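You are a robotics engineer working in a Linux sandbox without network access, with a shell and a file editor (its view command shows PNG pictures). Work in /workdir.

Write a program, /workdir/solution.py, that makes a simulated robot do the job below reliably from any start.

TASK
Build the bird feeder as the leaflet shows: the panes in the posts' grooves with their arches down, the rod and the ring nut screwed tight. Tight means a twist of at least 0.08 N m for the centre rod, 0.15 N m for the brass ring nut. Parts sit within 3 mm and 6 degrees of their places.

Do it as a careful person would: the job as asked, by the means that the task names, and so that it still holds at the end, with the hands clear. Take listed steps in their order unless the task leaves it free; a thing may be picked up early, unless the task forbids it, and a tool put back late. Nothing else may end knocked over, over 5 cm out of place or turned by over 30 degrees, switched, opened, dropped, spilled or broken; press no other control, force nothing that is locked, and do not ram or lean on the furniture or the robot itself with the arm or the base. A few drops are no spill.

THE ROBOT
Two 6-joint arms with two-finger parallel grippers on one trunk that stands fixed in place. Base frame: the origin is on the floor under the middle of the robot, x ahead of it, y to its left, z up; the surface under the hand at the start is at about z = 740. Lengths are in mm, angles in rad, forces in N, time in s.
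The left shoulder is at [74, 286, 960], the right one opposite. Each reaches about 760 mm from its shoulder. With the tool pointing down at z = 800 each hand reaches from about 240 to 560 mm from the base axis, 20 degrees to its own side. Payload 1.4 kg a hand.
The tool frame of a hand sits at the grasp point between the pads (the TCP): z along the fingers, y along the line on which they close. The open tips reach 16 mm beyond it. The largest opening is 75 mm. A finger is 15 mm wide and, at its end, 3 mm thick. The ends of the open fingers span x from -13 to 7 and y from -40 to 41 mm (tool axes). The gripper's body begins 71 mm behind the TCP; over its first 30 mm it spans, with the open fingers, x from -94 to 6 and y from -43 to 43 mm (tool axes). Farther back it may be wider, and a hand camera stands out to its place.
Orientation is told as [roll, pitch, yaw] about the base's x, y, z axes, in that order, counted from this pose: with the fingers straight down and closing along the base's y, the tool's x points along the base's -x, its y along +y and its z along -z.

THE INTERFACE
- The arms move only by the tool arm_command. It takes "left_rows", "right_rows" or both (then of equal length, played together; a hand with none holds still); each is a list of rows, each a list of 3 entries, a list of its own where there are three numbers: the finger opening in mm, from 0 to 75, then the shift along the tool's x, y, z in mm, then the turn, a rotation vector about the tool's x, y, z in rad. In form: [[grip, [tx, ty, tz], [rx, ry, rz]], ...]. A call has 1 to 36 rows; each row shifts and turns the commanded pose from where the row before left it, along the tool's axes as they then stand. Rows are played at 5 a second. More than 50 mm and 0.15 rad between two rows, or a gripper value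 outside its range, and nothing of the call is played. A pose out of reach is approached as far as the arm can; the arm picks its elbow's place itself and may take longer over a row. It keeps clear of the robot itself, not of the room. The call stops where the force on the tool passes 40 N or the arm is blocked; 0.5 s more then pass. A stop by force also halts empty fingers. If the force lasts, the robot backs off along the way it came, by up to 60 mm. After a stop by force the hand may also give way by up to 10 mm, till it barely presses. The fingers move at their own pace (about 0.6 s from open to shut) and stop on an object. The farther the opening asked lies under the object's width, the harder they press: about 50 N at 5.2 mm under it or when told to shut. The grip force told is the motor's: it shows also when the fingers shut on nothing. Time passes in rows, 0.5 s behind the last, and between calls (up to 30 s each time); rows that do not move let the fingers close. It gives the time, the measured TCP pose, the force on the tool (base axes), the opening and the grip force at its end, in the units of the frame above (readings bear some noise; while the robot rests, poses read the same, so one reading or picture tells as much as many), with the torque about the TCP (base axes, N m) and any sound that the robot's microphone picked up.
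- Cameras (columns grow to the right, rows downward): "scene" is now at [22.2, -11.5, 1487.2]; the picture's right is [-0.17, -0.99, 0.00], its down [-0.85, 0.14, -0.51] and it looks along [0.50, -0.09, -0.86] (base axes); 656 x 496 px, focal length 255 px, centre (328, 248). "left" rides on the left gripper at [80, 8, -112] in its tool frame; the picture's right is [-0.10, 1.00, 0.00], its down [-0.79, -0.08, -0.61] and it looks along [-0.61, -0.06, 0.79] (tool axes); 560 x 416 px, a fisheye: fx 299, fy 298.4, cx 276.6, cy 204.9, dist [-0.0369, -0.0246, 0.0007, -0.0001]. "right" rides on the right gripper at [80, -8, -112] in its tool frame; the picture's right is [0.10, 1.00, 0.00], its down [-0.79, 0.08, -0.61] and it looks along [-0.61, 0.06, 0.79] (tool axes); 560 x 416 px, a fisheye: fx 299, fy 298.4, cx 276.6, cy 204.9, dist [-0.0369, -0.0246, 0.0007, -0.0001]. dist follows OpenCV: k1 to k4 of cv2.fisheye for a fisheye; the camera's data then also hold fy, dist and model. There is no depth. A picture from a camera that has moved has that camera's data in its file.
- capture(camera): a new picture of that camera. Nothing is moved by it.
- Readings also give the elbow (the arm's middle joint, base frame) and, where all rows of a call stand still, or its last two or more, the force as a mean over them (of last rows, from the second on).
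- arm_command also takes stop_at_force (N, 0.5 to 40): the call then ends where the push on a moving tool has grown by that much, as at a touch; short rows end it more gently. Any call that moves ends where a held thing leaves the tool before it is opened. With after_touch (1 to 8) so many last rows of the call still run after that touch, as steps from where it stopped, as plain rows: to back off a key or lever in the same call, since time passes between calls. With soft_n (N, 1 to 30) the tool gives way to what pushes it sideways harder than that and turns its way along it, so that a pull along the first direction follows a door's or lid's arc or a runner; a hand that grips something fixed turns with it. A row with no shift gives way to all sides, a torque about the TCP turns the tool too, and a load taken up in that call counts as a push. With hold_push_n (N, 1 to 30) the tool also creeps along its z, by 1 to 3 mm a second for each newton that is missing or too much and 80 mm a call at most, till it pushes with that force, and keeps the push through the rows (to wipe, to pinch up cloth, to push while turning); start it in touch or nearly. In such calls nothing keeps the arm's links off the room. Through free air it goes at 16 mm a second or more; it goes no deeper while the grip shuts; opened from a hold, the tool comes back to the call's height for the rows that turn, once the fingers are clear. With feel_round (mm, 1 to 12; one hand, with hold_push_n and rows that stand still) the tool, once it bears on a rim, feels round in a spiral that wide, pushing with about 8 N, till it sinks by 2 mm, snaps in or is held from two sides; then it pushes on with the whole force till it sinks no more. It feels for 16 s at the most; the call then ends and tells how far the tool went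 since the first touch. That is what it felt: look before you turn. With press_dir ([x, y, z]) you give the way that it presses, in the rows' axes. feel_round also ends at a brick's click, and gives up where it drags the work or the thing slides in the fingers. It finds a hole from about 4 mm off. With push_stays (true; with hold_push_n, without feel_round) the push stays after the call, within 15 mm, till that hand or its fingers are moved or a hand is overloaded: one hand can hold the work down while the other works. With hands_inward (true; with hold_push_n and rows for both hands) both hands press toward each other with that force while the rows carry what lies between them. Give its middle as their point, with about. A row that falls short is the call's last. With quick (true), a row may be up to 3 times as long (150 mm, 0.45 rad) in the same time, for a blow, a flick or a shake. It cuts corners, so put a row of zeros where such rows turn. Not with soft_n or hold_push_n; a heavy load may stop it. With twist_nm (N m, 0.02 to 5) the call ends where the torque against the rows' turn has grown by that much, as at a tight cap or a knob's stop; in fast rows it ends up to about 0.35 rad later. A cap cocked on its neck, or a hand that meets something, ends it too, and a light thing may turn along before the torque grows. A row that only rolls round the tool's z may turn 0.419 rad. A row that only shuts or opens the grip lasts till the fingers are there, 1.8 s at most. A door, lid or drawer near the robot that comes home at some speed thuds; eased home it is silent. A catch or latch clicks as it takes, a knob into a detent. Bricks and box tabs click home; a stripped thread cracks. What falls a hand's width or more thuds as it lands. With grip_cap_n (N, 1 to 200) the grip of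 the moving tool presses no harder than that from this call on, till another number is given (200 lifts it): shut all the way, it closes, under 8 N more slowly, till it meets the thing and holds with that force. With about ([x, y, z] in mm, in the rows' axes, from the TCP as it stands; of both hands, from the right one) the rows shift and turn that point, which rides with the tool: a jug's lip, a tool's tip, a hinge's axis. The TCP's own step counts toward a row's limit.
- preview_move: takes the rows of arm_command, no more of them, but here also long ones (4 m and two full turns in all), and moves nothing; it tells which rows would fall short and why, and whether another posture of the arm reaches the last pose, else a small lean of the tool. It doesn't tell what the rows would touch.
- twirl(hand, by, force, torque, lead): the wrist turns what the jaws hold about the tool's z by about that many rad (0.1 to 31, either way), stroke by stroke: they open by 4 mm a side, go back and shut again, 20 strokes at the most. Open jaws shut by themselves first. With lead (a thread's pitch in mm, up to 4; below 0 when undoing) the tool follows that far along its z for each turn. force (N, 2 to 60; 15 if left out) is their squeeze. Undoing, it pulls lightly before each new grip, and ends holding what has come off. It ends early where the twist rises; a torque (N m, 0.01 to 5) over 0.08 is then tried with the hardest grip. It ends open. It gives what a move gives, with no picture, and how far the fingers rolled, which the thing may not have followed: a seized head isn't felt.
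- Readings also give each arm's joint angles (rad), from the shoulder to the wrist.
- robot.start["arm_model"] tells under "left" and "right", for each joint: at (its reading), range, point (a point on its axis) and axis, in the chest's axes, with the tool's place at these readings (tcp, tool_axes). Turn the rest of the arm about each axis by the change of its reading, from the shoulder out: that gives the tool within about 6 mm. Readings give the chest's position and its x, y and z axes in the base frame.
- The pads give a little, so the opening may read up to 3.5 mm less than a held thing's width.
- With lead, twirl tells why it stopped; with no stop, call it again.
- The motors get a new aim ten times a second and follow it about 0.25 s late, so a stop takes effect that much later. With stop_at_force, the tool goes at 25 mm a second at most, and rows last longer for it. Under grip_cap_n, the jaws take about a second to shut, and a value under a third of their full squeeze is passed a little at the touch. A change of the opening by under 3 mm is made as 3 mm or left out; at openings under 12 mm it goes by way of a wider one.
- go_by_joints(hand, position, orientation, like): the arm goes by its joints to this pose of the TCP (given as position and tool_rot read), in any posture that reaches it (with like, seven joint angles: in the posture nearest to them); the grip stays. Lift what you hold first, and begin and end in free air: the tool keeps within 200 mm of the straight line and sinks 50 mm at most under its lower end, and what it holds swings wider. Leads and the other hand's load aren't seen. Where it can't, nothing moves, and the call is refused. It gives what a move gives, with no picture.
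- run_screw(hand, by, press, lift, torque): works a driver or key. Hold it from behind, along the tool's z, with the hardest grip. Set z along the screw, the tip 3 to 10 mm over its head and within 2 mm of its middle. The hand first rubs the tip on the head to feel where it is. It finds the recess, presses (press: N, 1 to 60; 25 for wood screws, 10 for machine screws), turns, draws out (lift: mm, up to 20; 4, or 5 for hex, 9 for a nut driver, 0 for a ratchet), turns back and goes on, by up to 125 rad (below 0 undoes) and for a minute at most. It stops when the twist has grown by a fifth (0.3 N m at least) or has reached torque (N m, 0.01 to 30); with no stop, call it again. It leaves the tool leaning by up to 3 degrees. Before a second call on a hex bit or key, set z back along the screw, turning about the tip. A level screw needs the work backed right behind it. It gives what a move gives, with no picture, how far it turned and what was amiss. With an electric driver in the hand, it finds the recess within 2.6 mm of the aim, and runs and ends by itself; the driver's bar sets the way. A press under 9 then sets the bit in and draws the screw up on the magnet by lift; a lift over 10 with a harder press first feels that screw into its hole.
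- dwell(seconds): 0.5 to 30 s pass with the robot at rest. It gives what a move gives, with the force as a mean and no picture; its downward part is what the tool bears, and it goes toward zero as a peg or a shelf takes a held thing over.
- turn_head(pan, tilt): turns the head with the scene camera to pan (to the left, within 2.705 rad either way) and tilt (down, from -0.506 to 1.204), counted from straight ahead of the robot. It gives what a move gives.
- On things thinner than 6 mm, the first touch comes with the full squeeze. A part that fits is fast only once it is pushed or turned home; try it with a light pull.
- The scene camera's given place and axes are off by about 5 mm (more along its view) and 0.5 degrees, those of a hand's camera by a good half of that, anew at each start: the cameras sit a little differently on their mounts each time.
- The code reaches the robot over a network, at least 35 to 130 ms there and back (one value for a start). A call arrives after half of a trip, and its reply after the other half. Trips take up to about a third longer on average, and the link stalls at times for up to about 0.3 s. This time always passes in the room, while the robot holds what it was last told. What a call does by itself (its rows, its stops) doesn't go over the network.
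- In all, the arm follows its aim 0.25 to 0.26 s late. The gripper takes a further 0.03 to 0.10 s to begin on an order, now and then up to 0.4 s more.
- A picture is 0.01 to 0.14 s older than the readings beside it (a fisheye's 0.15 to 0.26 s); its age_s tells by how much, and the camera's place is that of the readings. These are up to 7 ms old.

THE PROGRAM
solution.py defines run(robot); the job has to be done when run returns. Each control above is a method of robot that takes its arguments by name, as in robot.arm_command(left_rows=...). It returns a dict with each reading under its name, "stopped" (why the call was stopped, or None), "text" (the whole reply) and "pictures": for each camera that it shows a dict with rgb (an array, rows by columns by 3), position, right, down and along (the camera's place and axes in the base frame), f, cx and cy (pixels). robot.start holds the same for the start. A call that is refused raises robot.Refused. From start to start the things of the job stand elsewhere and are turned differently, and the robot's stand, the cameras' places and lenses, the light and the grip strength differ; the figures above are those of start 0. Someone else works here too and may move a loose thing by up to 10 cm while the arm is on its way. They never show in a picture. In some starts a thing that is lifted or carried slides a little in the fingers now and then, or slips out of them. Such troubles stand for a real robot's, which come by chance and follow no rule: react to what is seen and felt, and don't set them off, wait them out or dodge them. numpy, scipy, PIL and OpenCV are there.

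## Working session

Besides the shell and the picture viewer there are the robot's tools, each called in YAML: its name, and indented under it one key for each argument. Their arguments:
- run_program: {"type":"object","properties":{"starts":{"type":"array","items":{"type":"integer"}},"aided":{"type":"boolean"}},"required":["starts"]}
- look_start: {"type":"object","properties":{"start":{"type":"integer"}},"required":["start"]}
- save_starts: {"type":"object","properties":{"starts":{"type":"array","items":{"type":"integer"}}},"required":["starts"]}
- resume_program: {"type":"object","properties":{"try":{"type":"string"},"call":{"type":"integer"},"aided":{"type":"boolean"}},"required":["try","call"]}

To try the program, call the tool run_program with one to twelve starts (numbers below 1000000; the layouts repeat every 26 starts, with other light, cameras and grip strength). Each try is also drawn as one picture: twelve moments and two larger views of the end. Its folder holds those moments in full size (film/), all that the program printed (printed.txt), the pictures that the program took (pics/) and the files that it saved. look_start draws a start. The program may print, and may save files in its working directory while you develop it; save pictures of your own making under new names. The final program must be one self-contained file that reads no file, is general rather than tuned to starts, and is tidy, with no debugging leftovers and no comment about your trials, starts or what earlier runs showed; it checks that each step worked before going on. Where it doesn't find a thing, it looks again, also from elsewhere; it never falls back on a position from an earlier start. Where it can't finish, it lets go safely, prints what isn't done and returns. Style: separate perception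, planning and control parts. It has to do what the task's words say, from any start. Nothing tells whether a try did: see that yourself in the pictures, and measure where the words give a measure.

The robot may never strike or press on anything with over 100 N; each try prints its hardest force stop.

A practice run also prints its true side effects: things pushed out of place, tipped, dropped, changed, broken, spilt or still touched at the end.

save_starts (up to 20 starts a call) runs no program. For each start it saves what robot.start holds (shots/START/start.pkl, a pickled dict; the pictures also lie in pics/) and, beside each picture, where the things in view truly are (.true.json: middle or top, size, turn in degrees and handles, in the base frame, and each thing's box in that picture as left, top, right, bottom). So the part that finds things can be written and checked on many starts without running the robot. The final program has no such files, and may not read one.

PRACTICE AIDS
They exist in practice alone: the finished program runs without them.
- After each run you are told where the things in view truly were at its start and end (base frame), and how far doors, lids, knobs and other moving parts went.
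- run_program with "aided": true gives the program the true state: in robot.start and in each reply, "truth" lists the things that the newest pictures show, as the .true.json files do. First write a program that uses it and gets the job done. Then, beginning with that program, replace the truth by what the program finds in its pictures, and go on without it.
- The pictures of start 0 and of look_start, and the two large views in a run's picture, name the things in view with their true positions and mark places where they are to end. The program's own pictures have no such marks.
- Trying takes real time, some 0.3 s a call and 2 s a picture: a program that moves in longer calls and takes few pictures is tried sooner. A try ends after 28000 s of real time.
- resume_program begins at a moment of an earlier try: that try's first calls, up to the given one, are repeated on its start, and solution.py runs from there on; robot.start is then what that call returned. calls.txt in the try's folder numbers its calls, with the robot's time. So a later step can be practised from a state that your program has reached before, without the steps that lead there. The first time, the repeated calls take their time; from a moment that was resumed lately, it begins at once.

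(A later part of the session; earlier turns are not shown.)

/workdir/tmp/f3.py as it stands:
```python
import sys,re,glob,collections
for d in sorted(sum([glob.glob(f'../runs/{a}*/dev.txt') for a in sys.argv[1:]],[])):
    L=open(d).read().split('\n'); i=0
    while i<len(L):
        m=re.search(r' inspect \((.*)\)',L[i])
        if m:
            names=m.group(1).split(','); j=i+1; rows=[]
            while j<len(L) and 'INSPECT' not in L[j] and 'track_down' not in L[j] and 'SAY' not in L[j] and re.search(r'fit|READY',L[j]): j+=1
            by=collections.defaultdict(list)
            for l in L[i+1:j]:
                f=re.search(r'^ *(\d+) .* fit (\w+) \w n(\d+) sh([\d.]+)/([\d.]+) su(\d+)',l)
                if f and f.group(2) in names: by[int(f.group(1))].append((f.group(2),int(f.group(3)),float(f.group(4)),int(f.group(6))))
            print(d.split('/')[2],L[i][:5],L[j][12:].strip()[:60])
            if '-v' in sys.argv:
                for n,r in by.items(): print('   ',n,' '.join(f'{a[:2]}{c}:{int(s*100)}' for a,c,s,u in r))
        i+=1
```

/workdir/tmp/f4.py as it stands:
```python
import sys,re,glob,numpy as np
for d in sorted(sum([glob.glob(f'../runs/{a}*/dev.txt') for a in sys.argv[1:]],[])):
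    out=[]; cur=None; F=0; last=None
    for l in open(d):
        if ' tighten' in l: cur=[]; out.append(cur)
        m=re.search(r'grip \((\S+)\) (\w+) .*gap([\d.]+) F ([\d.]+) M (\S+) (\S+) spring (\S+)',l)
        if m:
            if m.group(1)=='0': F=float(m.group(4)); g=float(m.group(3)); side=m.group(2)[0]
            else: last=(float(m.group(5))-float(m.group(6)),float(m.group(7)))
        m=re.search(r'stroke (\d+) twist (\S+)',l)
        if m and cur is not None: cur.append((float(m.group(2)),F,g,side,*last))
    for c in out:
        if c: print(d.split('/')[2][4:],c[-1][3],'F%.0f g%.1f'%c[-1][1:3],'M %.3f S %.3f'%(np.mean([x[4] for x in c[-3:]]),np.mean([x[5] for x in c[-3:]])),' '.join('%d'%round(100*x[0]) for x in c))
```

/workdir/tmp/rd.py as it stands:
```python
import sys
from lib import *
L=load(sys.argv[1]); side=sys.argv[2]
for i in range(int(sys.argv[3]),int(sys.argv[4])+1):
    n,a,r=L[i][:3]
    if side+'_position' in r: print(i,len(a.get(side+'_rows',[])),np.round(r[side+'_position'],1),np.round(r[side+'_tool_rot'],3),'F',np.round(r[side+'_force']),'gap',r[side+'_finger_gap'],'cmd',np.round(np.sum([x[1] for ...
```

run_program:
  starts: [44,45,52,54,55,59,62,63,64,66,68,69]

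```text
start 44: the program ran to its end; ended at 4636 s after 2287 calls; force stops 1, the hardest at 40 N; side effects: none; picture: runs/034_start44/film.png
truly, at the start (base frame, mm): feeder base middle [475.0, 43.0, 759.0], turned -93.0 degrees; seed cone middle [287.0, -416.0, 759.0], turned 90.0 degrees; grooved post middle [416.0, -266.0, 806.0], turned 90.0 degrees; feeder pane middle [414.0, -364.0, 793.0], turned -90.0 degrees; green perch middle [656.0, -317.0, 745.0], turned 58.0 degrees; grooved post middle [462.0, -266.0, 806.0], turned 90.0 degrees; feeder pane middle [454.0, -364.0, 793.0], turned -90.0 degrees; green perch middle [225.0, -237.0, 745.0], turned 127.0 degrees; grooved post middle [508.0, -266.0, 806.0], turned 90.0 degrees; feeder pane middle [494.0, -364.0, 793.0], turned -90.0 degrees; green perch middle [704.0, 35.0, 745.0], turned -44.0 degrees; grooved post middle [554.0, -266.0, 806.0], turned 90.0 degrees; feeder pane middle [534.0, -364.0, 793.0], turned -90.0 degrees; green perch middle [685.0, -152.0, 745.0], turned -43.0 degrees; top frame middle [402.0, 257.0, 746.0], turned -82.0 degrees; blue water cup middle [542.0, 218.0, 757.0], turned -76.0 degrees
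truly, at the end (base frame, mm): feeder base middle [338.0, 29.0, 759.0], turned -90.0 degrees; grooved post middle [293.0, -15.0, 815.0], turned 1.0 degrees; green perch middle [338.0, -83.0, 786.0], turned -180.0 degrees; grooved post middle [293.0, 75.0, 815.0], turned -91.0 degrees; feeder pane middle [293.0, 30.0, 814.0], turned 90.0 degrees; green perch middle [255.0, 29.0, 786.0], turned 90.0 degrees; green perch middle [338.0, 142.0, 786.0], turned -180.0 degrees; blue water cup middle [338.0, -53.0, 770.0], turned 173.0 degrees; feeder roof middle [338.0, 29.0, 901.0], turned 0.0 degrees; copper washer middle [338.0, 29.0, 936.0], turned -157.0 degrees; brass ring nut middle [338.0, 29.0, 963.0], turned 95.0 degrees; press block middle [345.0, 838.0, 752.0], turned 0.0 degrees
Trying again: the pane doesn't sit in its place
Trying again: the pane doesn't sit in its place
Trying again: the pane doesn't sit in its place
Trying again: the pane doesn't sit in its place
Trying again: the right arm stopped: stopped in row 6 (right hand): the held thing left th
Trying again: the right arm stopped: stopped in row 4 (right hand): the held thing left th
A post has been knocked out of its place.
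A post has been knocked out of its place.
Trying again: the pane wasn't seen in front of the fingers
Trying again: the pane wasn't seen in front of the fingers
Trying again: the pane wasn't seen in front of the fingers
Trying again: the pane wasn't seen in front of the fingers
Trying again: the post wasn't seen in front of the fingers
A post has been knocked out of its place.
A post has been knocked out of its place.
Trying again: the fingers shut to 0 mm on the pane
Trying again: the pane slipped out of the fingers
A post has been knocked out of its place.
Trying again: the left arm stopped: stopped in row 4 (left hand): the held thing left the 
Trying again: the frame wasn't seen in front of the fingers
calls 2287 sim 4636 wait 11141 cpu 380

start 45: the program ran to its end; ended at 1944 s after 1006 calls; force stops 0; side effects: none; picture: runs/034_start45/film.png
truly, at the start (base frame, mm): feeder base middle [495.0, -11.0, 759.0], turned -91.0 degrees; seed cone middle [296.0, -425.0, 759.0], turned 66.0 degrees; grooved post middle [416.0, -316.0, 806.0], turned 90.0 degrees; feeder pane middle [414.0, -414.0, 793.0], turned -90.0 degrees; green perch middle [688.0, -473.0, 745.0], turned 31.0 degrees; grooved post middle [462.0, -316.0, 806.0], turned 90.0 degrees; feeder pane middle [454.0, -414.0, 793.0], turned -90.0 degrees; green perch middle [659.0, -302.0, 745.0], turned -23.0 degrees; grooved post middle [508.0, -316.0, 806.0], turned 90.0 degrees; feeder pane middle [494.0, -414.0, 793.0], turned -90.0 degrees; green perch middle [304.0, 2.0, 745.0], turned -124.0 degrees; grooved post middle [554.0, -316.0, 806.0], turned 90.0 degrees; feeder pane middle [534.0, -414.0, 793.0], turned -90.0 degrees; green perch middle [669.0, -127.0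, 745.0], turned 115.0 degrees; top frame middle [421.0, 226.0, 746.0], turned -116.0 degrees; blue water cup middle [648.0, 6.0, 757.0], turned -49.0 degrees
truly, at the end (base frame, mm): feeder base middle [337.0, -4.0, 759.0], turned -91.0 degrees; grooved post middle [293.0, 42.0, 815.0], turned -90.0 degrees; feeder pane middle [292.0, -3.0, 814.0], turned 90.0 degrees; green perch middle [338.0, 109.0, 786.0], turned 179.0 degrees; grooved post middle [291.0, -49.0, 815.0], turned -2.0 degrees; green perch middle [254.0, -4.0, 786.0], turned 89.0 degrees; green perch middle [337.0, -117.0, 786.0], turned -180.0 degrees; blue water cup middle [337.0, -86.0, 770.0], turned 21.0 degrees; feeder roof middle [337.0, -5.0, 901.0], turned -1.0 degrees; copper washer middle [337.0, -5.0, 936.0], turned -10.0 degrees; brass ring nut middle [337.0, -4.0, 963.0], turned -76.0 degrees; press block middle [345.0, 788.0, 752.0], turned 0.0 degrees; yellow grip middle [458.0, 768.0, 762.0], turned -90.0 degrees; press block middle [345.0, 843.0, 752.0], turned 0.0 degrees
calls 1006 sim 1944 wait 6070 cpu 98

start 52: the program ran to its end; ended at 2098 s after 1032 calls; force stops 0; side effects: none; picture: runs/034_start52/film.png
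truly, at the start (base frame, mm): feeder base middle [517.0, 55.0, 759.0], turned -100.0 degrees; seed cone middle [285.0, -484.0, 759.0], turned 143.0 degrees; grooved post middle [416.0, -266.0, 806.0], turned 90.0 degrees; feeder pane middle [414.0, -364.0, 793.0], turned -90.0 degrees; green perch middle [686.0, -289.0, 745.0], turned 102.0 degrees; grooved post middle [462.0, -266.0, 806.0], turned 90.0 degrees; feeder pane middle [454.0, -364.0, 793.0], turned -90.0 degrees; green perch middle [231.0, -294.0, 745.0], turned 18.0 degrees; grooved post middle [508.0, -266.0, 806.0], turned 90.0 degrees; feeder pane middle [494.0, -364.0, 793.0], turned -90.0 degrees; green perch middle [690.0, -180.0, 745.0], turned 140.0 degrees; grooved post middle [554.0, -266.0, 806.0], turned 90.0 degrees; feeder pane middle [534.0, -364.0, 793.0], turned -90.0 degrees; green perch middle [294.0, -57.0, 745.0], turned -169.0 degrees; top frame middle [324.0, 230.0, 746.0], turned 100.0 degrees; blue water cup middle [692.0, 36.0, 757.0], turned -84.0 degrees
truly, at the end (base frame, mm): feeder base middle [334.0, 34.0, 759.0], turned -90.0 degrees; feeder pane middle [288.0, 34.0, 814.0], turned 90.0 degrees; green perch middle [251.0, 34.0, 786.0], turned 89.0 degrees; grooved post middle [289.0, 80.0, 815.0], turned -91.0 degrees; grooved post middle [288.0, -10.0, 815.0], turned 0.0 degrees; green perch middle [334.0, -79.0, 786.0], turned 180.0 degrees; green perch middle [333.0, 147.0, 786.0], turned 0.0 degrees; blue water cup middle [333.0, -47.0, 770.0], turned -109.0 degrees; feeder roof middle [334.0, 33.0, 901.0], turned -90.0 degrees; copper washer middle [334.0, 33.0, 936.0], turned 2.0 degrees; brass ring nut middle [334.0, 34.0, 963.0], turned 97.0 degrees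; press block middle [345.0, 838.0, 752.0], turned 0.0 degrees
Trying again: the perch sticks on its way down
Trying again: the perch doesn't show as it is thought to be held
calls 1032 sim 2098 wait 6228 cpu 105

start 54: the program ran to its end; ended at 1985 s after 1047 calls; force stops 0; side effects: none; picture: runs/034_start54/film.png
truly, at the start (base frame, mm): feeder base middle [487.0, 2.0, 759.0], turned -91.0 degrees; seed cone middle [320.0, -343.0, 759.0], turned -18.0 degrees; grooved post middle [416.0, -316.0, 806.0], turned 90.0 degrees; feeder pane middle [414.0, -414.0, 793.0], turned -90.0 degrees; green perch middle [616.0, -105.0, 745.0], turned 73.0 degrees; grooved post middle [462.0, -316.0, 806.0], turned 90.0 degrees; feeder pane middle [454.0, -414.0, 793.0], turned -90.0 degrees; green perch middle [238.0, -95.0, 745.0], turned 102.0 degrees; grooved post middle [508.0, -316.0, 806.0], turned 90.0 degrees; feeder pane middle [494.0, -414.0, 793.0], turned -90.0 degrees; green perch middle [688.0, -294.0, 745.0], turned -94.0 degrees; grooved post middle [554.0, -316.0, 806.0], turned 90.0 degrees; feeder pane middle [534.0, -414.0, 793.0], turned -90.0 degrees; green perch middle [338.0, -56.0, 745.0], turned -82.0 degrees; top frame middle [382.0, 213.0, 746.0], turned -77.0 degrees; blue water cup middle [545.0, 277.0, 757.0], turned 27.0 degrees
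truly, at the end (base frame, mm): feeder base middle [336.0, -5.0, 759.0], turned -91.0 degrees; grooved post middle [291.0, 41.0, 815.0], turned -91.0 degrees; grooved post middle [290.0, -49.0, 815.0], turned -1.0 degrees; green perch middle [337.0, 108.0, 786.0], turned -1.0 degrees; feeder pane middle [290.0, -4.0, 814.0], turned 90.0 degrees; green perch middle [253.0, -4.0, 786.0], turned -91.0 degrees; green perch middle [335.0, -117.0, 786.0], turned 179.0 degrees; blue water cup middle [336.0, 77.0, 770.0], turned -47.0 degrees; blue water cup middle [335.0, -86.0, 770.0], turned 144.0 degrees; feeder roof middle [336.0, -5.0, 901.0], turned 179.0 degrees; copper washer middle [336.0, -5.0, 936.0], turned -63.0 degrees; brass ring nut middle [336.0, -5.0, 963.0], turned -73.0 degrees; press block middle [345.0, 788.0, 752.0], turned 0.0 degrees; yellow grip middle [458.0, 768.0, 762.0], turned -90.0 degrees
calls 1047 sim 1985 wait 5940 cpu 90

start 55: the program ran to its end; ended at 1981 s after 1035 calls; force stops 0; side effects: none; picture: runs/034_start55/film.png
truly, at the start (base frame, mm): feeder base middle [515.0, -60.0, 759.0], turned 9.0 degrees; seed cone middle [713.0, -344.0, 759.0], turned -32.0 degrees; grooved post middle [416.0, -366.0, 806.0], turned 90.0 degrees; feeder pane middle [414.0, -464.0, 793.0], turned -90.0 degrees; green perch middle [742.0, -83.0, 745.0], turned -70.0 degrees; grooved post middle [462.0, -366.0, 806.0], turned 90.0 degrees; feeder pane middle [454.0, -464.0, 793.0], turned -90.0 degrees; green perch middle [277.0, -530.0, 745.0], turned 161.0 degrees; grooved post middle [508.0, -366.0, 806.0], turned 90.0 degrees; feeder pane middle [494.0, -464.0, 793.0], turned -90.0 degrees; green perch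 middle [723.0, -208.0, 745.0], turned 167.0 degrees; grooved post middle [554.0, -366.0, 806.0], turned 90.0 degrees; feeder pane middle [534.0, -464.0, 793.0], turned -90.0 degrees; green perch middle [227.0, -237.0, 745.0], turned 178.0 degrees; top frame middle [362.0, 142.0, 746.0], turned -74.0 degrees; blue water cup middle [306.0, 28.0, 757.0], turned -57.0 degrees
truly, at the end (base frame, mm): feeder base middle [326.0, -6.0, 759.0], turned 0.0 degrees; green perch middle [325.0, -89.0, 786.0], turned 180.0 degrees; grooved post middle [281.0, 39.0, 815.0], turned -87.0 degrees; feeder pane middle [281.0, -5.0, 814.0], turned 90.0 degrees; green perch middle [213.0, -6.0, 786.0], turned 89.0 degrees; blue water cup middle [244.0, -6.0, 770.0], turned 0.0 degrees; feeder roof middle [326.0, -7.0, 901.0], turned 179.0 degrees; copper washer middle [326.0, -7.0, 936.0], turned -152.0 degrees; brass ring nut middle [325.0, -6.0, 963.0], turned -162.0 degrees; press block middle [345.0, 738.0, 752.0], turned 0.0 degrees; press block middle [345.0, 793.0, 752.0], turned 0.0 degrees; yellow grip middle [458.0, 718.0, 762.0], turned -90.0 degrees; yellow grip middle [458.0, 773.0, 762.0], turned -90.0 degrees
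Trying again: the fingers shut to 0 mm on the perch
Trying again: the fingers shut to 0 mm on the perch
Trying again: the fingers shut to 4 mm on the perch
Trying again: the fingers shut to 4 mm on the perch
Trying again: the fingers shut to 4 mm on the perch
calls 1035 sim 1981 wait 5688 cpu 135

start 59: the program ran to its end; ended at 2401 s after 1292 calls; force stops 0; side effects: none; picture: runs/034_start59/film.png
truly, at the start (base frame, mm): feeder base middle [490.0, 44.0, 759.0], turned -90.0 degrees; seed cone middle [241.0, -275.0, 759.0], turned -125.0 degrees; grooved post middle [416.0, -266.0, 806.0], turned 90.0 degrees; feeder pane middle [414.0, -364.0, 793.0], turned -90.0 degrees; green perch middle [317.0, -37.0, 745.0], turned 83.0 degrees; grooved post middle [462.0, -266.0, 806.0], turned 90.0 degrees; feeder pane middle [454.0, -364.0, 793.0], turned -90.0 degrees; green perch middle [657.0, -119.0, 745.0], turned -2.0 degrees; grooved post middle [508.0, -266.0, 806.0], turned 90.0 degrees; feeder pane middle [494.0, -364.0, 793.0], turned -90.0 degrees; green perch middle [471.0, -300.0, 752.0], turned -180.0 degrees; grooved post middle [554.0, -266.0, 806.0], turned 90.0 degrees; feeder pane middle [534.0, -364.0, 793.0], turned -90.0 degrees; green perch middle [660.0, -388.0, 745.0], turned 20.0 degrees; top frame middle [261.0, 129.0, 746.0], turned 28.0 degrees; blue water cup middle [573.0, 201.0, 757.0], turned 94.0 degrees
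truly, at the end (base frame, mm): feeder base middle [332.0, 29.0, 759.0], turned -90.0 degrees; feeder pane middle [287.0, 28.0, 814.0], turned 91.0 degrees; green perch middle [250.0, 28.0, 786.0], turned 91.0 degrees; grooved post middle [287.0, 73.0, 815.0], turned -92.0 degrees; green perch middle [333.0, -84.0, 786.0], turned 1.0 degrees; grooved post middle [288.0, -17.0, 815.0], turned 0.0 degrees; green perch middle [331.0, 141.0, 786.0], turned -180.0 degrees; blue water cup middle [331.0, 111.0, 770.0], turned 6.0 degrees; blue water cup middle [333.0, -53.0, 770.0], turned -35.0 degrees; feeder roof middle [332.0, 28.0, 901.0], turned 90.0 degrees; copper washer middle [332.0, 29.0, 936.0], turned -137.0 degrees; centre rod middle [332.0, 29.0, 858.0], turned 1.0 degrees; brass ring nut middle [332.0, 29.0, 963.0], turned 154.0 degrees; press block middle [345.0, 838.0, 752.0], turned 0.0 degrees
Trying again: the perch wasn't seen in front of the fingers
Trying again: the fingers shut to 0 mm on the perch
Trying again: the left arm stopped: out of reach
calls 1292 sim 2401 wait 7203 cpu 131

start 62: the program ran to its end; ended at 2301 s after 1169 calls; force stops 0; side effects: none; picture: runs/034_start62/film.png
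truly, at the start (base frame, mm): feeder base middle [539.0, -44.0, 759.0], turned 85.0 degrees; seed cone middle [677.0, -559.0, 759.0], turned 52.0 degrees; grooved post middle [416.0, -366.0, 806.0], turned 90.0 degrees; feeder pane middle [414.0, -464.0, 793.0], turned -90.0 degrees; green perch middle [625.0, -439.0, 745.0], turned -16.0 degrees; grooved post middle [462.0, -366.0, 806.0], turned 90.0 degrees; feeder pane middle [454.0, -464.0, 793.0], turned -90.0 degrees; green perch middle [797.0, -257.0, 745.0], turned -93.0 degrees; grooved post middle [508.0, -366.0, 806.0], turned 90.0 degrees; feeder pane middle [494.0, -464.0, 793.0], turned -90.0 degrees; green perch middle [246.0, -319.0, 745.0], turned -132.0 degrees; grooved post middle [554.0, -366.0, 806.0], turned 90.0 degrees; feeder pane middle [534.0, -464.0, 793.0], turned -90.0 degrees; green perch middle [292.0, -500.0, 745.0], turned -87.0 degrees; top frame middle [459.0, 163.0, 746.0], turned -86.0 degrees; blue water cup middle [292.0, 105.0, 757.0], turned 62.0 degrees
truly, at the end (base frame, mm): feeder base middle [336.0, -5.0, 759.0], turned 90.0 degrees; feeder pane middle [291.0, -4.0, 814.0], turned 90.0 degrees; green perch middle [335.0, 108.0, 786.0], turned -180.0 degrees; grooved post middle [290.0, 40.0, 815.0], turned -90.0 degrees; green perch middle [336.0, -118.0, 786.0], turned -180.0 degrees; grooved post middle [291.0, -50.0, 815.0], turned 0.0 degrees; green perch middle [252.0, -5.0, 786.0], turned 90.0 degrees; blue water cup middle [336.0, -88.0, 770.0], turned 120.0 degrees; blue water cup middle [335.0, 76.0, 770.0], turned -15.0 degrees; feeder roof middle [336.0, -6.0, 901.0], turned -90.0 degrees; copper washer middle [336.0, -6.0, 936.0], turned 46.0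 degrees; centre rod middle [336.0, -5.0, 858.0], turned -149.0 degrees; brass ring nut middle [336.0, -5.0, 963.0], turned -63.0 degrees; press block middle [345.0, 738.0, 752.0], turned 0.0 degrees; press block middle [345.0, 793.0, 752.0], turned 0.0 degrees; yellow grip middle [458.0, 718.0, 762.0], turned -90.0 degrees
Trying again: the right arm stopped: out of reach
Trying again: the right arm stopped: out of reach
Trying again: the pane pushes a post aside
Trying again: the fingers shut to 0 mm on the perch
Trying again: the fingers shut to 0 mm on the perch
calls 1169 sim 2301 wait 6772 cpu 128

start 63: the program ran to its end; ended at 1868 s after 906 calls; force stops 0; side effects: none; picture: runs/034_start63/film.png
truly, at the start (base frame, mm): feeder base middle [462.0, 135.0, 759.0], turned 89.0 degrees; seed cone middle [310.0, -275.0, 759.0], turned -149.0 degrees; grooved post middle [416.0, -166.0, 806.0], turned 90.0 degrees; feeder pane middle [414.0, -264.0, 793.0], turned -90.0 degrees; green perch middle [325.0, -97.0, 745.0], turned 138.0 degrees; grooved post middle [462.0, -166.0, 806.0], turned 90.0 degrees; feeder pane middle [454.0, -264.0, 793.0], turned -90.0 degrees; green perch middle [506.0, -397.0, 745.0], turned 122.0 degrees; grooved post middle [508.0, -166.0, 806.0], turned 90.0 degrees; feeder pane middle [494.0, -264.0, 793.0], turned -90.0 degrees; green perch middle [307.0, 180.0, 745.0], turned -71.0 degrees; grooved post middle [554.0, -166.0, 806.0], turned 90.0 degrees; feeder pane middle [534.0, -264.0, 793.0], turned -90.0 degrees; green perch middle [691.0, -139.0, 745.0], turned 9.0 degrees; top frame middle [366.0, 375.0, 746.0], turned -31.0 degrees; blue water cup middle [582.0, 399.0, 757.0],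 turned -151.0 degrees
truly, at the end (base frame, mm): feeder base middle [331.0, 129.0, 759.0], turned 90.0 degrees; grooved post middle [287.0, 175.0, 815.0], turned -92.0 degrees; feeder pane middle [286.0, 130.0, 814.0], turned -91.0 degrees; green perch middle [330.0, 17.0, 786.0], turned 179.0 degrees; green perch middle [332.0, 242.0, 786.0], turned 179.0 degrees; grooved post middle [285.0, 85.0, 815.0], turned -2.0 degrees; green perch middle [248.0, 131.0, 786.0], turned -91.0 degrees; blue water cup middle [330.0, 48.0, 770.0], turned 130.0 degrees; feeder roof middle [331.0, 129.0, 901.0], turned -91.0 degrees; copper washer middle [331.0, 129.0, 936.0], turned 43.0 degrees; brass ring nut middle [331.0, 129.0, 963.0], turned -86.0 degrees; blue plug middle [438.0, -718.0, 749.0], turned 90.0 degrees; green plug middle [504.0, -718.0, 749.0], turned 90.0 degrees
calls 906 sim 1868 wait 5236 cpu 81

start 64: the program ran to its end; ended at 1379 s after 680 calls; force stops 0; side effects: none; picture: runs/034_start64/film.png
truly, at the start (base frame, mm): feeder base middle [540.0, 94.0, 759.0], turned -90.0 degrees; seed cone middle [306.0, -241.0, 759.0], turned 171.0 degrees; grooved post middle [466.0, -216.0, 806.0], turned 90.0 degrees; feeder pane middle [464.0, -314.0, 793.0], turned -90.0 degrees; green perch middle [369.0, -128.0, 745.0], turned -101.0 degrees; grooved post middle [512.0, -216.0, 806.0], turned 90.0 degrees; feeder pane middle [504.0, -314.0, 793.0], turned -90.0 degrees; green perch middle [663.0, 96.0, 745.0], turned 85.0 degrees; grooved post middle [558.0, -216.0, 806.0], turned 90.0 degrees; feeder pane middle [544.0, -314.0, 793.0], turned -90.0 degrees; green perch middle [556.0, -112.0, 764.0], turned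 -90.0 degrees; grooved post middle [604.0, -216.0, 806.0], turned 90.0 degrees; feeder pane middle [584.0, -314.0, 793.0], turned -90.0 degrees; green perch middle [751.0, -92.0, 745.0], turned 122.0 degrees; top frame middle [544.0, 310.0, 746.0], turned -93.0 degrees; blue water cup middle [728.0, 76.0, 757.0], turned 73.0 degrees
truly, at the end (base frame, mm): feeder base middle [332.0, 4.0, 759.0], turned -91.0 degrees; seed cone middle [333.0, 5.0, 784.0], turned 172.0 degrees; grooved post middle [288.0, 50.0, 815.0], turned -91.0 degrees; feeder pane middle [287.0, 5.0, 814.0], turned 89.0 degrees; green perch middle [400.0, -275.0, 745.0], turned 88.0 degrees; grooved post middle [376.0, -41.0, 815.0], turned 90.0 degrees; feeder pane middle [332.0, -41.0, 814.0], turned -1.0 degrees; green perch middle [663.0, 96.0, 745.0], turned 85.0 degrees; grooved post middle [378.0, 49.0, 815.0], turned 179.0 degrees; feeder pane middle [378.0, 3.0, 814.0], turned -91.0 degrees; green perch middle [556.0, -112.0, 764.0], turned -90.0 degrees; grooved post middle [287.0, -40.0, 815.0], turned -1.0 degrees; feeder pane middle [583.0, -314.0, 793.0], turned -90.0 degrees; green perch middle [751.0, -92.0, 745.0], turned 122.0 degrees; top frame middle [544.0, 310.0, 746.0], turned -93.0 degrees; blue water cup middle [333.0, 85.0, 770.0], turned -25.0 degrees
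Trying again: the base wasn't seen in front of the fingers
Trying again: the pane is stuck
Trying again: the pane is stuck
Trying again: the pane is stuck
Trying again: the pane is stuck
Trying again: the pane is stuck
Trying again: the pane is stuck
Trying again: the fingers shut to 0 mm on the pane
<run_path>.Trouble: the pane is stuck ['1 x pane']
calls 680 sim 1378 wait 3144 cpu 79

start 66: the program ran to its end; ended at 2310 s after 1161 calls; force stops 0; side effects: none; picture: runs/034_start66/film.png
truly, at the start (base frame, mm): feeder base middle [502.0, 91.0, 759.0], turned -91.0 degrees; seed cone middle [351.0, -448.0, 759.0], turned -67.0 degrees; grooved post middle [416.0, -216.0, 806.0], turned 90.0 degrees; feeder pane middle [414.0, -314.0, 793.0], turned -90.0 degrees; green perch middle [737.0, -221.0, 745.0], turned -76.0 degrees; grooved post middle [462.0, -216.0, 806.0], turned 90.0 degrees; feeder pane middle [454.0, -314.0, 793.0], turned -90.0 degrees; green perch middle [683.0, -365.0, 745.0], turned 99.0 degrees; grooved post middle [508.0, -216.0, 806.0], turned 90.0 degrees; feeder pane middle [494.0, -314.0, 793.0], turned -90.0 degrees; green perch middle [563.0, -110.0, 762.0], turned -68.0 degrees; grooved post middle [554.0, -216.0, 806.0], turned 90.0 degrees; feeder pane middle [534.0, -314.0, 793.0], turned -90.0 degrees; green perch middle [219.0, -343.0, 745.0], turned 135.0 degrees; top frame middle [276.0, 286.0, 746.0], turned 119.0 degrees; blue water cup middle [315.0, 99.0, 757.0], turned 122.0 degrees
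truly, at the end (base frame, mm): feeder base middle [347.0, 83.0, 759.0], turned -90.0 degrees; seed cone middle [347.0, 83.0, 784.0], turned -120.0 degrees; grooved post middle [392.0, 38.0, 815.0], turned 88.0 degrees; feeder pane middle [392.0, 82.0, 814.0], turned 90.0 degrees; green perch middle [737.0, -221.0, 745.0], turned -76.0 degrees; grooved post middle [302.0, 39.0, 815.0], turned 89.0 degrees; feeder pane middle [302.0, 84.0, 814.0], turned -89.0 degrees; green perch middle [683.0, -365.0, 745.0], turned 99.0 degrees; grooved post middle [393.0, 142.0, 815.0], turned 180.0 degrees; feeder pane middle [347.0, 39.0, 814.0], turned -1.0 degrees; green perch middle [563.0, -110.0, 762.0], turned -68.0 degrees; grooved post middle [229.0, 132.0, 772.0], turned -82.0 degrees; feeder pane middle [195.0, 488.0, 741.0], turned 38.0 degrees; green perch middle [219.0, -343.0, 745.0], turned 135.0 degrees; top frame middle [285.0, 335.0, 746.0], turned 167.0 degrees; blue water cup middle [346.0, 2.0, 770.0], turned 120.0 degrees
Trying again: the right arm stopped: stopped in row 7 (right hand): the held thing left th
Trying again: the right arm stopped: out of reach
Trying again: the right arm stopped: out of reach
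Trying again: the left arm stopped: stopped in row 10 (left hand): the held thing left the
A post has been knocked out of its place.
A post has been knocked out of its place.
A pane has been knocked out of its place.
Trying again: the fingers shut to 0 mm on the pane
Trying again: the left arm stopped: stopped in row 1 (left hand): the held thing left the 
Trying again: the fingers shut to 0 mm on the pane
Trying again: the left arm stopped: stopped in row 3 (left hand): the held thing left the 
Trying again: the left arm stopped: stopped in row 2 (left hand): the held thing left the 
Trying again: the fingers shut to 0 mm on the pane
Trying again: the fingers shut to 0 mm on the pane
<run_path>.Trouble: the right arm stopped: out of reach ['1 x pane']
calls 1161 sim 2310 wait 5408 cpu 176

start 68: the program ran to its end; ended at 3022 s after 1370 calls; force stops 0; side effects: none; picture: runs/034_start68/film.png
truly, at the start (base frame, mm): feeder base middle [415.0, 93.0, 759.0], turned 99.0 degrees; seed cone middle [563.0, -501.0, 759.0], turned -2.0 degrees; grooved post middle [416.0, -216.0, 806.0], turned 90.0 degrees; feeder pane middle [414.0, -314.0, 793.0], turned -90.0 degrees; green perch middle [627.0, -402.0, 745.0], turned 10.0 degrees; grooved post middle [462.0, -216.0, 806.0], turned 90.0 degrees; feeder pane middle [454.0, -314.0, 793.0], turned -90.0 degrees; green perch middle [281.0, -266.0, 745.0], turned -150.0 degrees; grooved post middle [508.0, -216.0, 806.0], turned 90.0 degrees; feeder pane middle [494.0, -314.0, 793.0], turned -90.0 degrees; green perch middle [237.0, -16.0, 745.0], turned -75.0 degrees; grooved post middle [554.0, -216.0, 806.0], turned 90.0 degrees; feeder pane middle [534.0, -314.0, 793.0], turned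 -90.0 degrees; green perch middle [618.0, -33.0, 745.0], turned 77.0 degrees; top frame middle [399.0, 350.0, 746.0], turned 147.0 degrees; blue water cup middle [554.0, 322.0, 757.0], turned 132.0 degrees
truly, at the end (base frame, mm): feeder base middle [339.0, 74.0, 759.0], turned 88.0 degrees; feeder pane middle [293.0, 74.0, 814.0], turned 88.0 degrees; green perch middle [342.0, 186.0, 786.0], turned 178.0 degrees; grooved post middle [292.0, 30.0, 815.0], turned -1.0 degrees; green perch middle [335.0, -39.0, 786.0], turned 178.0 degrees; grooved post middle [295.0, 120.0, 815.0], turned -92.0 degrees; green perch middle [255.0, 76.0, 786.0], turned 88.0 degrees; blue water cup middle [336.0, -8.0, 770.0], turned 50.0 degrees; feeder roof middle [339.0, 73.0, 901.0], turned -93.0 degrees; copper washer middle [339.0, 73.0, 936.0], turned 118.0 degrees; brass ring nut middle [339.0, 74.0, 963.0], turned 103.0 degrees; blue plug middle [438.0, -768.0, 749.0], turned 90.0 degrees
Trying again: the rod doesn't get tight
Trying again: the rod doesn't get tight
Trying again: the rod doesn't get tight
Trying again: the perch wasn't seen in front of the fingers
Trying again: the perch wasn't seen in front of the fingers
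calls 1370 sim 3022 wait 7756 cpu 128

start 69: the program ran to its end; ended at 3643 s after 1473 calls; force stops 0; side effects: none; picture: runs/034_start69/film.png
truly, at the start (base frame, mm): feeder base middle [400.0, 90.0, 759.0], turned -13.0 degrees; seed cone middle [559.0, -425.0, 759.0], turned -74.0 degrees; grooved post middle [416.0, -216.0, 806.0], turned 90.0 degrees; feeder pane middle [414.0, -314.0, 793.0], turned -90.0 degrees; green perch middle [268.0, -379.0, 745.0], turned 134.0 degrees; grooved post middle [462.0, -216.0, 806.0], turned 90.0 degrees; feeder pane middle [454.0, -314.0, 793.0], turned -90.0 degrees; green perch middle [667.0, -165.0, 745.0], turned 121.0 degrees; grooved post middle [508.0, -216.0, 806.0], turned 90.0 degrees; feeder pane middle [494.0, -314.0, 793.0], turned -90.0 degrees; green perch middle [669.0, 4.0, 745.0], turned 36.0 degrees; grooved post middle [554.0, -216.0, 806.0], turned 90.0 degrees; feeder pane middle [534.0, -314.0, 793.0], turned -90.0 degrees; green perch middle [321.0, -118.0, 745.0], turned -61.0 degrees; top frame middle [481.0, 306.0, 746.0], turned -89.0 degrees; blue water cup middle [354.0, 260.0, 757.0], turned 56.0 degrees
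truly, at the end (base frame, mm): feeder base middle [322.0, 51.0, 759.0], turned -2.0 degrees; feeder pane middle [276.0, 53.0, 814.0], turned -92.0 degrees; green perch middle [318.0, -31.0, 786.0], turned 178.0 degrees; grooved post middle [278.0, 98.0, 815.0], turned -95.0 degrees; green perch middle [209.0, 55.0, 786.0], turned 88.0 degrees; grooved post middle [275.0, 8.0, 815.0], turned -3.0 degrees; blue water cup middle [239.0, 54.0, 770.0], turned 117.0 degrees; feeder roof middle [321.0, 51.0, 901.0], turned 87.0 degrees; copper washer middle [322.0, 52.0, 936.0], turned -47.0 degrees; brass ring nut middle [322.0, 51.0, 963.0], turned 164.0 degrees; blue plug middle [438.0, -768.0, 749.0], turned 90.0 degrees
Trying again: the rod doesn't get tight
Trying again: the rod doesn't get tight
Trying again: the right arm stopped: out of reach
Trying again: the post doesn't go in
Trying again: the post doesn't go in
Trying again: the right arm stopped: out of reach
calls 1473 sim 3643 wait 10715 cpu 115
```

```bash
cd /workdir/tmp; python3 f4.py 034 | sort -k4,4 | cut -c1-200; python3 f3.py 034 | cut -c1-80; grep -c "READY" ../runs/034*/dev.txt | tr '\n' ' '
```

```text
start63 l F50 g12.5 M 0.123 S 0.150 1 5 0 2 3 2 4 -1 2 2 20 19
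start55 l F57 g12.6 M 0.167 S 0.133 4 1 4 2 3 4 2 1 1 1 23 20
start62 r F57 g12.6 M 0.117 S 0.123 2 3 2 0 1 1 0 2 1 12 14 10
start66 l F54 g12.6 M 0.187 S 0.163 5 6 2 1 3 0 0 4 0 6 21 26
start68 l F50 g12.6 M 0.067 S 0.113 13 10 6 14 7 11 9
start69 l F55 g12.6 M 0.253 S 0.280 26 23 30
start52 l F51 g12.7 M 0.130 S 0.127 2 1 -1 1 3 -2 2 3 -1 1 10 16 14
start54 l F60 g12.7 M 0.127 S 0.117 3 3 4 4 2 -1 1 2 0 1 21 14
start45 l F58 g12.8 M 0.123 S 0.123 0 4 5 3 1 5 0 6 3 1 19 17
start64 l F54 g12.8 M 0.123 S 0.133 1 0 0 2 1 1 -3 3 4 7 16 16
start44 l F50 g12.9 M 0.080 S 0.100 4 4 2 0 2 2 2 1 2 1 6 8 11 5 14 10 8 8
start59 r F55 g12.9 M 0.127 S 0.110 6 2 4 0 2 4 2 2 2 -2 10 12 6 4 2 7 8 9 6 14 10 11
start68 l F50 g12.9 M 0.053 S 0.077 3 8 8 5 3 6 10 7 6 0 4 11 12 6 3 5 6 4 3 8 6 4 6 2 12
start68 l F50 g12.9 M 0.057 S 0.030 2 4 2 5 -1 1 6 4 3 3 2 11 8 6 3 7 2 -1 6 2 9 7 7 2 5
start68 l F50 g12.9 M 0.083 S 0.057 4 7 4 6 5 12 4 5 5 6 6 6 9 6 7 4 5 9 4 13 10 8 8 6 7
start69 l F55 g12.9 M 0.070 S 0.060 9 10 5 8 8 3 7 14 4 9 7 6 11 4 9 7 7 11 4 7 8 4 8 8 4
start69 l F55 g12.9 M 0.100 S 0.073 1 2 0 2 0 0 0 1 2 -1 10 9 8 4 9 7 10 7 9 5 13 5 6 12 8
start59 r F54 g24.7 M 0.243 S 0.217 4 5 1 0 2 4 4 4 3 0 3 -1 1 2 3 -1 0 4 3 1 3 4 0 0 4 5 1 5 -2 2 3 -2 1 4 -1 3 4 2 2 3 7 2 4 -2 0 -1 1 1 3 7 17 22 30
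start55 l F57 g24.8 M 0.177 S 0.203 2 3 0 2 0 0 1 4 1 0 0 2 1 2 4 2 -1 -1 5 2 3 20 34
start52 l F50 g25.0 M 0.173 S 0.240 1 4 8 1 3 -2 7 3 0 4 3 5 20 36
start54 l F60 g25.2 M 0.230 S 0.303 2 3 1 2 3 3 3 3 3 2 0 4 0 5 3 1 0 2 4 1 4 2 2 1 -1 2 -2 0 3 14 26 40
start62 r F57 g25.2 M 0.263 S 0.273 1 -2 -1 1 2 0 0 2 2 0 1 0 3 4 -2 0 0 1 2 2 -4 -1 1 0 1 2 5 -1 2 17 27 36
start63 l F50 g25.2 M 0.147 S 0.217 3 2 0 -1 8 6 4 5 0 4 27 24
start68 l F50 g25.2 M 0.213 S 0.277 1 1 2 2 2 4 8 2 2 0 32 22 20
start69 l F56 g25.2 M 0.213 S 0.160 2 6 4 -5 -1 -1 0 2 7 2 18 15 23
start45 l F58 g25.3 M 0.223 S 0.307 0 0 2 6 0 0 2 2 4 0 1 4 0 3 1 4 -1 2 2 5 2 6 0 18 24 37
start44 l F50 g25.4 M 0.203 S 0.213 2 3 2 2 12 0 8 3 2 1 25 36
034_start44  827  INSPECT -> (post,post,pane,pane)
034_start44 1228  INSPECT -> (post,post,pane,pane)
034_start44 1379  INSPECT -> (post)
034_start44 1664  INSPECT -> ()
034_start44 1867  INSPECT -> ()
034_start44 2077  INSPECT -> ()
034_start45  544  INSPECT -> ()
034_start45  737  INSPECT -> ()
034_start52  518  INSPECT -> ()
034_start52  742  INSPECT -> ()
034_start52  826  INSPECT -> ()
034_start54  570  INSPECT -> ()
034_start54  741  INSPECT -> ()
034_start55  501  INSPECT -> ()
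034_start55  793  INSPECT -> ()
034_start59  647  INSPECT -> ()
034_start59  896  INSPECT -> ()
034_start62  572  INSPECT -> ()
034_start62  618  INSPECT -> ()
034_start62  869  INSPECT -> ()
034_start63  524  INSPECT -> ()
034_start63  709  INSPECT -> ()
034_start66  205  INSPECT -> ()
034_start66  274  INSPECT -> ()
034_start66  644  INSPECT -> (post,post,pane,pane,pane)
034_start68  944  INSPECT -> ()
034_start68 1156  INSPECT -> ()
034_start69  847  INSPECT -> ()
034_start69 1087  INSPECT -> ()
034_start69 1285  INSPECT -> ()
../runs/034_start44/dev.txt:10 ../runs/034_start45/dev.txt:8 ../runs/034_start52/dev.txt:6 ../runs/034_start54/dev.txt:7 ../runs/034_start55/dev.txt:7 ../runs/034_start59/dev.txt:7 ../runs/034_start62/dev.txt:7 ../runs/034_start63/dev.txt:4 ../runs/034_start64/dev.txt:6 ../runs/034_start66/dev.txt:5 ../runs/034_start68/dev.txt:7 ../runs/034_start69/dev.txt:10 
```

```bash
cd /workdir/tmp; n=$(grep "pane is stuck" ../runs/034_start64/dev.txt | head -1 | awk '{print $1}'); awk -v a=$((n-12)) '$1>=a' ../runs/034_start64/dev.txt | grep "take\|glide off\|grip\|SAY\|LIKELY\|fit pane" | cut -c1-150 | sed 's/  */ /g' | head -56; python3 rd.py 034_start64 right $((n-8)) $n | cut -c1-200; cat ../src/e_arm.py | sed -n 1,125p
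```

```text
 534 1074.9 fit pane rack L n78 sh0.86/0.82 su0 d[-0. 0. -0.][-0. 0. 0.]
 534 1074.9 fit pane L n18 sh0.75/0.78 su1 d[-0. -0.3 0.3][ 4. -1. -6.]
 535 1074.9 take right[ 6. 2. 99.]z[ 0.05 -0.15 -0.99] pane
 539 1090.4 fit pane rack R n76 sh0.93/0.90 su5 d[ 1. 1.3 -0.3][ 2. -1. 1.]
 539 1090.4 fit pane R n44 sh0.82/0.80 su1 d[-0.1 0.4 -0.1][-21. -6. -0.]
 541 1093.3 glide off [ 0.3 -0.2 0.2] [ 2. -1. -1.]
 542 1094.3 grip (0,200.00) right tcp[ 582.7 -311.5 842.4] gap3.4 F 54.8 M 0.02 0.1 spring -0.05
 543 1096.2 glide off [ -0.5 -0.3 -34.2] [-9. 36. -5.]
 544 1097.4 glide off [ 0. -1.7 0.7] [-10. 4. -8.]
 545 1098.4 grip (18.20) right tcp[ 582.8 -313.2 843.2] gap18.4 F 0.0 M 0.11 -0.02 spring -0.0
 546 1099.9 glide off [ 0.3 -0.9 -0.2] [-1. -0. -6.]
 546 1099.9 SAY Trying again: the pane is stuck
 548 1102.9 fit pane rack R n76 sh0.93/0.89 su1 d[-0.5 -0.1 0.1][ 1. 1. -0.]
 550 1108.0 fit pane rack R n78 sh0.93/0.90 su5 d[0.2 0.4 0.4][-1. -1. 1.]
 550 1108.0 LIKELY pane 2 shots share 0.82 merit 131 lead 112 [ 586. -316. 794.] [-0. 0.07 1. ]
 552 1111.5 fit pane rack R n77 sh0.93/0.90 su5 d[-0. 0.7 -0.1][-0. -1. 0.]
 554 1117.0 fit pane rack R n78 sh0.93/0.90 su4 d[1.3 0.4 0.3][-0. -2. 1.]
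 556 1119.9 fit pane rack R n56 sh0.89/0.87 su4 d[-0.1 -0.6 0.1][ 1. -1. 0.]
 556 1119.9 LIKELY pane 5 shots share 0.90 merit 308 lead 219 [ 586. -316. 793.] [-0. 0.06 1. ]
 556 1119.9 take right[ 2. 2. 101.]z[ 0.34 -0.17 -0.92] pane
 558 1128.4 fit pane rack R n84 sh0.93/0.91 su3 d[-0.2 0.1 0.4][-1. -0. 1.]
 558 1128.4 fit pane R n74 sh0.93/0.83 su7 d[ 0.1 -0.3 0.1][-50. 15. -4.]
 560 1131.3 glide off [-0.3 0.3 0.6] [-2. -1. -3.]
 561 1132.4 grip (0,200.00) right tcp[ 581.6 -312.9 845.2] gap4.1 F 54.0 M 0.01 0.32 spring -0.09
 562 1134.2 glide off [ -0.6 0.4 -33.9] [-4. 29. 18.]
 563 1135.4 glide off [-0.1 0.4 0.5] [-5. 4. 18.]
 564 1136.5 grip (18.90) right tcp[ 580.2 -313.9 845.3] gap18.9 F 0.1 M 0.38 0.0 spring 0.2
 565 1137.9 glide off [-1.4 0.1 -1. ] [-1. 5. -4.]
 565 1137.9 SAY Trying again: the pane is stuck
 567 1140.2 fit pane rack R n77 sh0.93/0.89 su2 d[ 0.1 0.4 -0.1][-0. -0. 1.]
 569 1146.1 fit pane rack R n78 sh0.93/0.90 su2 d[ 0.7 -0.1 0.5][ 1. -1. 0.]
 569 1146.1 LIKELY pane 2 shots share 0.85 merit 130 lead 107 [ 586. -316. 793.] [0.01 0.05 1. ]
 571 1149.4 fit pane rack R n78 sh0.93/0.90 su5 d[ 0.5 -1.2 -0.3][-1. -1. -3.]
 573 1155.5 fit pane rack R n77 sh0.93/0.90 su3 d[0.2 0.3 0.3][-2. -0. 1.]
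 575 1158.7 fit pane rack R n78 sh0.93/0.90 su5 d[0.3 0.6 0.1][-1. -0. 2.]
 575 1158.7 LIKELY pane 5 shots share 0.91 merit 318 lead 207 [ 586. -316. 793.] [-0. -0.05 1. ]
 575 1158.7 take right[ 3. 2. 100.]z[-0.16 -0.18 -0.97] pane
 577 1164.9 fit pane rack R n90 sh0.94/0.90 su6 d[-0.4 -0.7 0.9][-1. -1. -2.]
 577 1164.9 fit pane R n50 sh0.89/0.82 su7 d[ 0.2 -0.2 0.1][-50. 17. -4.]
 579 1167.8 glide off [-0.1 -1.4 0.8] [-5. 4. -1.]
 580 1168.8 grip (0,200.00) right tcp[ 581.4 -313. 844.7] gap4.1 F 54.7 M -0.02 -0.21 spring -0.0
 581 1170.7 glide off [ -0.8 1.4 -34.2] [17. 26. 7.]
 582 1171.9 glide off [0.1 1.6 0.7] [15. 1. 5.]
 583 1173.0 grip (19.10) right tcp[ 580.6 -312.7 844.6] gap19.0 F 0.1 M -0.13 0.04 spring 0.0
 584 1174.4 glide off [-0.8 -1.1 -1.5] [-0. 7. 0.]
 584 1174.4 SAY Trying again: the pane is stuck
 586 1177.3 fit pane rack R n77 sh0.90/0.87 su4 d[-0.1 -0.7 0.8][-1. -0. -1.]
 588 1182.8 fit pane rack R n79 sh0.93/0.90 su1 d[1. 0.1 0.1][ 1. -1. 1.]
 588 1182.8 LIKELY pane 2 shots share 0.83 merit 138 lead 99 [ 586. -316. 793.] [ 0. -0.06 1. ]
 590 1186.7 fit pane rack R n75 sh0.93/0.89 su5 d[ 0.7 -1.2 -0.4][-1. -2. -2.]
 592 1193.0 fit pane rack R n79 sh0.93/0.91 su1 d[0.1 0.1 0.3][-1. -0. 1.]
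 594 1196.7 fit pane rack R n65 sh0.92/0.90 su3 d[0.3 0.4 0. ][-1. 0. 0.]
 594 1196.7 LIKELY pane 5 shots share 0.90 merit 303 lead 199 [ 586. -316. 793.] [-0. -0.06 1. ]
 594 1196.7 take right[31. -0. 65.]z[-0.36 0. -0.93] pane
 596 1206.7 fit pane rack R n84 sh0.93/0.92 su5 d[ 1. -1.1 0.1][-1. -2. -1.]
 596 1206.7 fit pane R n74 sh0.80/0.73 su7 d[ 0. -0.5 0.1][-50. -4. 1.]
538 19 [ 575.  -310.3  882.1] [ 0.134  0.059 -1.515] F [-2. -0. -0.] gap 15.0 cmd [108.2 374.8 211.7] 
540 3 [ 576.4 -307.4  863.7] [ 0.147  0.066 -1.522] F [ 2. -1.  1.] gap 15.0 cmd [ 1.4 -1.  14.3] 
541 4 [ 579.4 -307.7  842.8] [ 0.15   0.067 -1.522] F [-6.  1.  0.] gap 15.0 cmd [-1.9 -2.1 26. ] 
542 1 [ 578.1 -307.8  842.2] [ 0.14   0.066 -1.518] F [-1.  0.  1.] gap 3.4 cmd [0. 0. 0.] 
543 6 [ 577.5 -308.3  844.3] [ 0.103  0.059 -1.525] F [ 3. -0. -9.] gap 2.9 cmd [  2.2   5.2 -38.1] 
544 3 [ 578.  -309.7  843. ] [ 0.135  0.056 -1.526] F [ 6.  0. -1.] gap 3.2 cmd [-5.2 -4.5 33.1] 
545 1 [ 578.1 -309.6  843.1] [ 0.135  0.056 -1.526] F [-0.  1.  0.] gap 18.4 cmd [0. 0. 0.] 
546 4 [ 572.8 -311.7  877.6] [ 0.136  0.054 -1.532] F [-4. -0. -2.] gap 18.4 cmd [ -0.4  -0.3 -37.2] 


# ======================================================================================================================
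# Perception: the arms, and the joint estimate of their errors and of the things' places
# ======================================================================================================================

class Arm:
    """An arm as a chain of nodes. Its readings follow the nominal chain, its true pose the calibrated one."""

    OFFSET, RISE, UPPER, FORE, WRIST, TOOL = 20.0, 41.0, 264.0, vec(-60, 0, 245), 74.0, vec(43.9, 0, 166.4)
    STIFFNESS = vec(80, 80, 80, 11, 10, 10)
    MOST_BEND = 2.7

    def __init__(self, name, start):
        model = start["arm_model"][name]
        self.name, self.side = name, 1 if name == "left" else -1
        self.real = [i for i, (low, high) in enumerate(model["range"]) if high > low]
        self.low, self.high = np.array(model["range"])[self.real].T
        self.high[2] = self.MOST_BEND
        self.foot = np.add(model["point"][0], start["chest position"])
        self.axes = np.array([-self.side * Z, Y, Y, Y, -self.side * X, Y])
        flange = turn(X * self.side * PI / 2) @ pose(self.TOOL)
        self.nominal = [pose(self.foot), shift(self.OFFSET, 0, self.RISE), pose(Z * self.UPPER), pose(self.FORE),
                        pose(Z * self.WRIST), pose(), flange]
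        limbs = {1: limb_shape(((0, 0, 0), (0, 0, self.UPPER + 20), 42)),
                 2: limb_shape(((-55, 0, -10), self.FORE, 36)),
                 3: limb_shape(((0, -36, 0), (0, 36, 0), 32), ((-92, 0, self.WRIST), (-30, 0, self.WRIST), 30),
                               ((-30, 0, 0), (-55, 0, 50), 26))}
        self.links, self.joints, parent = [], [], None
        for i in range(6):
            self.links.append(Node(self.nominal[i], parent))
            parent = Node(pose(), self.links[-1], limbs.get(i), "arm")
            self.joints.append(parent)
        self.tool = Node(flange, parent, gripper_shape(), "gripper")
        self.fingers = [Node(pose(), self.tool, finger_shape(side), "finger") for side in (1, -1)]
        self.case = Node(pose(), self.tool, camera_shape(self.side), "camera")
        self.body = [self.joints[i] for i in limbs] + [self.tool, self.case] + self.fingers
        self.q, self.gap, self.held, self.pinch = np.zeros(6), 0.0, None, 0.0
        self.read(start)
        self.camera = Node(inv(self.reading) @ camera_pose(start["pictures"][name]), self.tool)

    def read(self, reply):
        """Takes in the readings; the joint angles come in coarse steps, and the tool's pose refines them."""
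        q = np.array(reply[self.name + "_joint angles"])[self.real]
        t, jacobian = self.forward(q, nominal=True), self.jacobian(q)
        told = Rotation.from_euler("xyz", reply[self.name + "_tool_rot"]).as_matrix() @ TOOL_DOWN
        misfit = np.r_[reply[self.name + "_position"] - t[:3, 3], rotvec(told @ t[:3, :3].T)]
        weighted = jacobian.T * vec(1e-4, 1e-4, 1e-4, 1, 1, 1)
        self.q = q + np.linalg.solve(weighted @ jacobian + np.eye(6), weighted @ misfit)
        self.gap = float(reply[self.name + "_finger_gap"])
        self.reading = self.forward(self.q, nominal=True)
        for joint, axis, angle in zip(self.joints, self.axes, self.q):
            joint.t = turn(axis * angle)
        for finger, side in zip(self.fingers, (1, -1)):
            finger.t = shift(0, side * self.gap / 2, 0)

    def frames(self, q, nominal=False):
        """The six joints' frames and the tool's, for any array of postures."""
        q = np.asarray(q, float)
        links = self.nominal if nominal else [node.t for node in self.links + [self.tool]]
        frames, t = [], np.eye(4)
        for i, axis in enumerate(self.axes):
            k = np.zeros((4, 4))
            k[:3, :3] = cross(axis, np.eye(3)).T
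            angle = q[..., i, None, None]
            t = t @ links[i] @ (np.eye(4) + np.sin(angle) * k + (1 - np.cos(angle)) * (k @ k))
            frames.append(t)
        return frames + [t @ links[6]]

    def forward(self, q, nominal=False):
        return self.frames(q, nominal)[6]

    def jacobian(self, q):
        """How the TCP shifts and the tool turns, in the base's axes, for each joint."""
        frames = self.frames(q)
        axes = np.array([t[:3, :3] @ axis for t, axis in zip(frames, self.axes)])
        return np.vstack([cross(axes, frames[6][:3, 3] - np.array(frames)[:6, :3, 3]).T, axes.T])

    def _solve(self, t):
        """The nominal chain's postures for an array of tool poses; out of reach, the elbow is straight."""
        wrist = t[..., :3, 3] - t[..., :3, :3] @ self.TOOL - self.foot
        yaw = np.arctan2(wrist[..., 1], wrist[..., 0])
        c, s = np.cos(yaw)[..., None], np.sin(yaw)[..., None]
        ahead, aside, up = c * t[..., 0, :3] + s * t[..., 1, :3], c * t[..., 1, :3] - s * t[..., 0, :3], t[..., 2, :3]
        swing = np.arccos(np.clip(-self.side * aside[..., 2], -1, 1))
        pitch = (np.arctan2(ahead[..., 2], up[..., 2]) + PI / 2) % (2 * PI) - PI / 2
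        c, s = np.cos(pitch), np.sin(pitch)
        roll = np.arctan2(-(ahead[..., 0] * s + up[..., 0] * c) * np.cos(swing)
                          - self.side * aside[..., 0] * np.sin(swing), ahead[..., 0] * c - up[..., 0] * s)
        u = np.hypot(wrist[..., 0], wrist[..., 1]) - self.OFFSET - self.WRIST * s
        v = wrist[..., 2] - self.RISE - self.WRIST * c
        fore = norm(self.FORE)
        bend = np.arccos(np.clip((u * u + v * v - self.UPPER ** 2 - fore ** 2) / (2 * self.UPPER * fore), -1, 1))
        shoulder = np.arctan2(u, v) - np.arctan2(fore * np.sin(bend), self.UPPER + fore * np.cos(bend))
        elbow = bend + math.atan2(-self.FORE[0], self.FORE[2])
        return np.stack([-self.side * yaw, shoulder, elbow, pitch - shoulder - elbow, swing, roll], -1)

    def inverse(self, t, rounds=4):
        """The postures that truly bring the tool to an array of poses, and how far each keeps from the limits."""
        t = np.asarray(t, float)
        aim = t
        for _ in range(rounds):
            q = self._solve(aim)
            error = inv_all(self.forward(q)) @ t
            aim = self.forward(q, nominal=True) @ error
        q = self._solve(aim)
        return q, self.room(q)

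    def room(self, q):
        """How far postures keep from the joints' limits and from a straight elbow."""
        straight = math.atan2(-self.FORE[0], self.FORE[2]) + 0.15
        return np.minimum(np.minimum(q - self.low, self.high - q).min(-1), (q[..., 2] - straight) / 2)


class Estimate:
    """The covariance of the errors of all uncertain nodes: links, camera mounts and things."""

    def __init__(self):
        self.slots, self.covariance = {}, np.zeros((0, 0))

    def doubt(self, node, spread, afresh=False, axes=None):
        """Adds uncertainty to a node: a spread along and round its own axes, or those of a pose in its frame."""
        if node not in self.slots:
            self.slots[node] = slice(len(self.covariance), len(self.covariance) + 6)
            self.covariance = np.pad(self.covariance, (0, 6))
```

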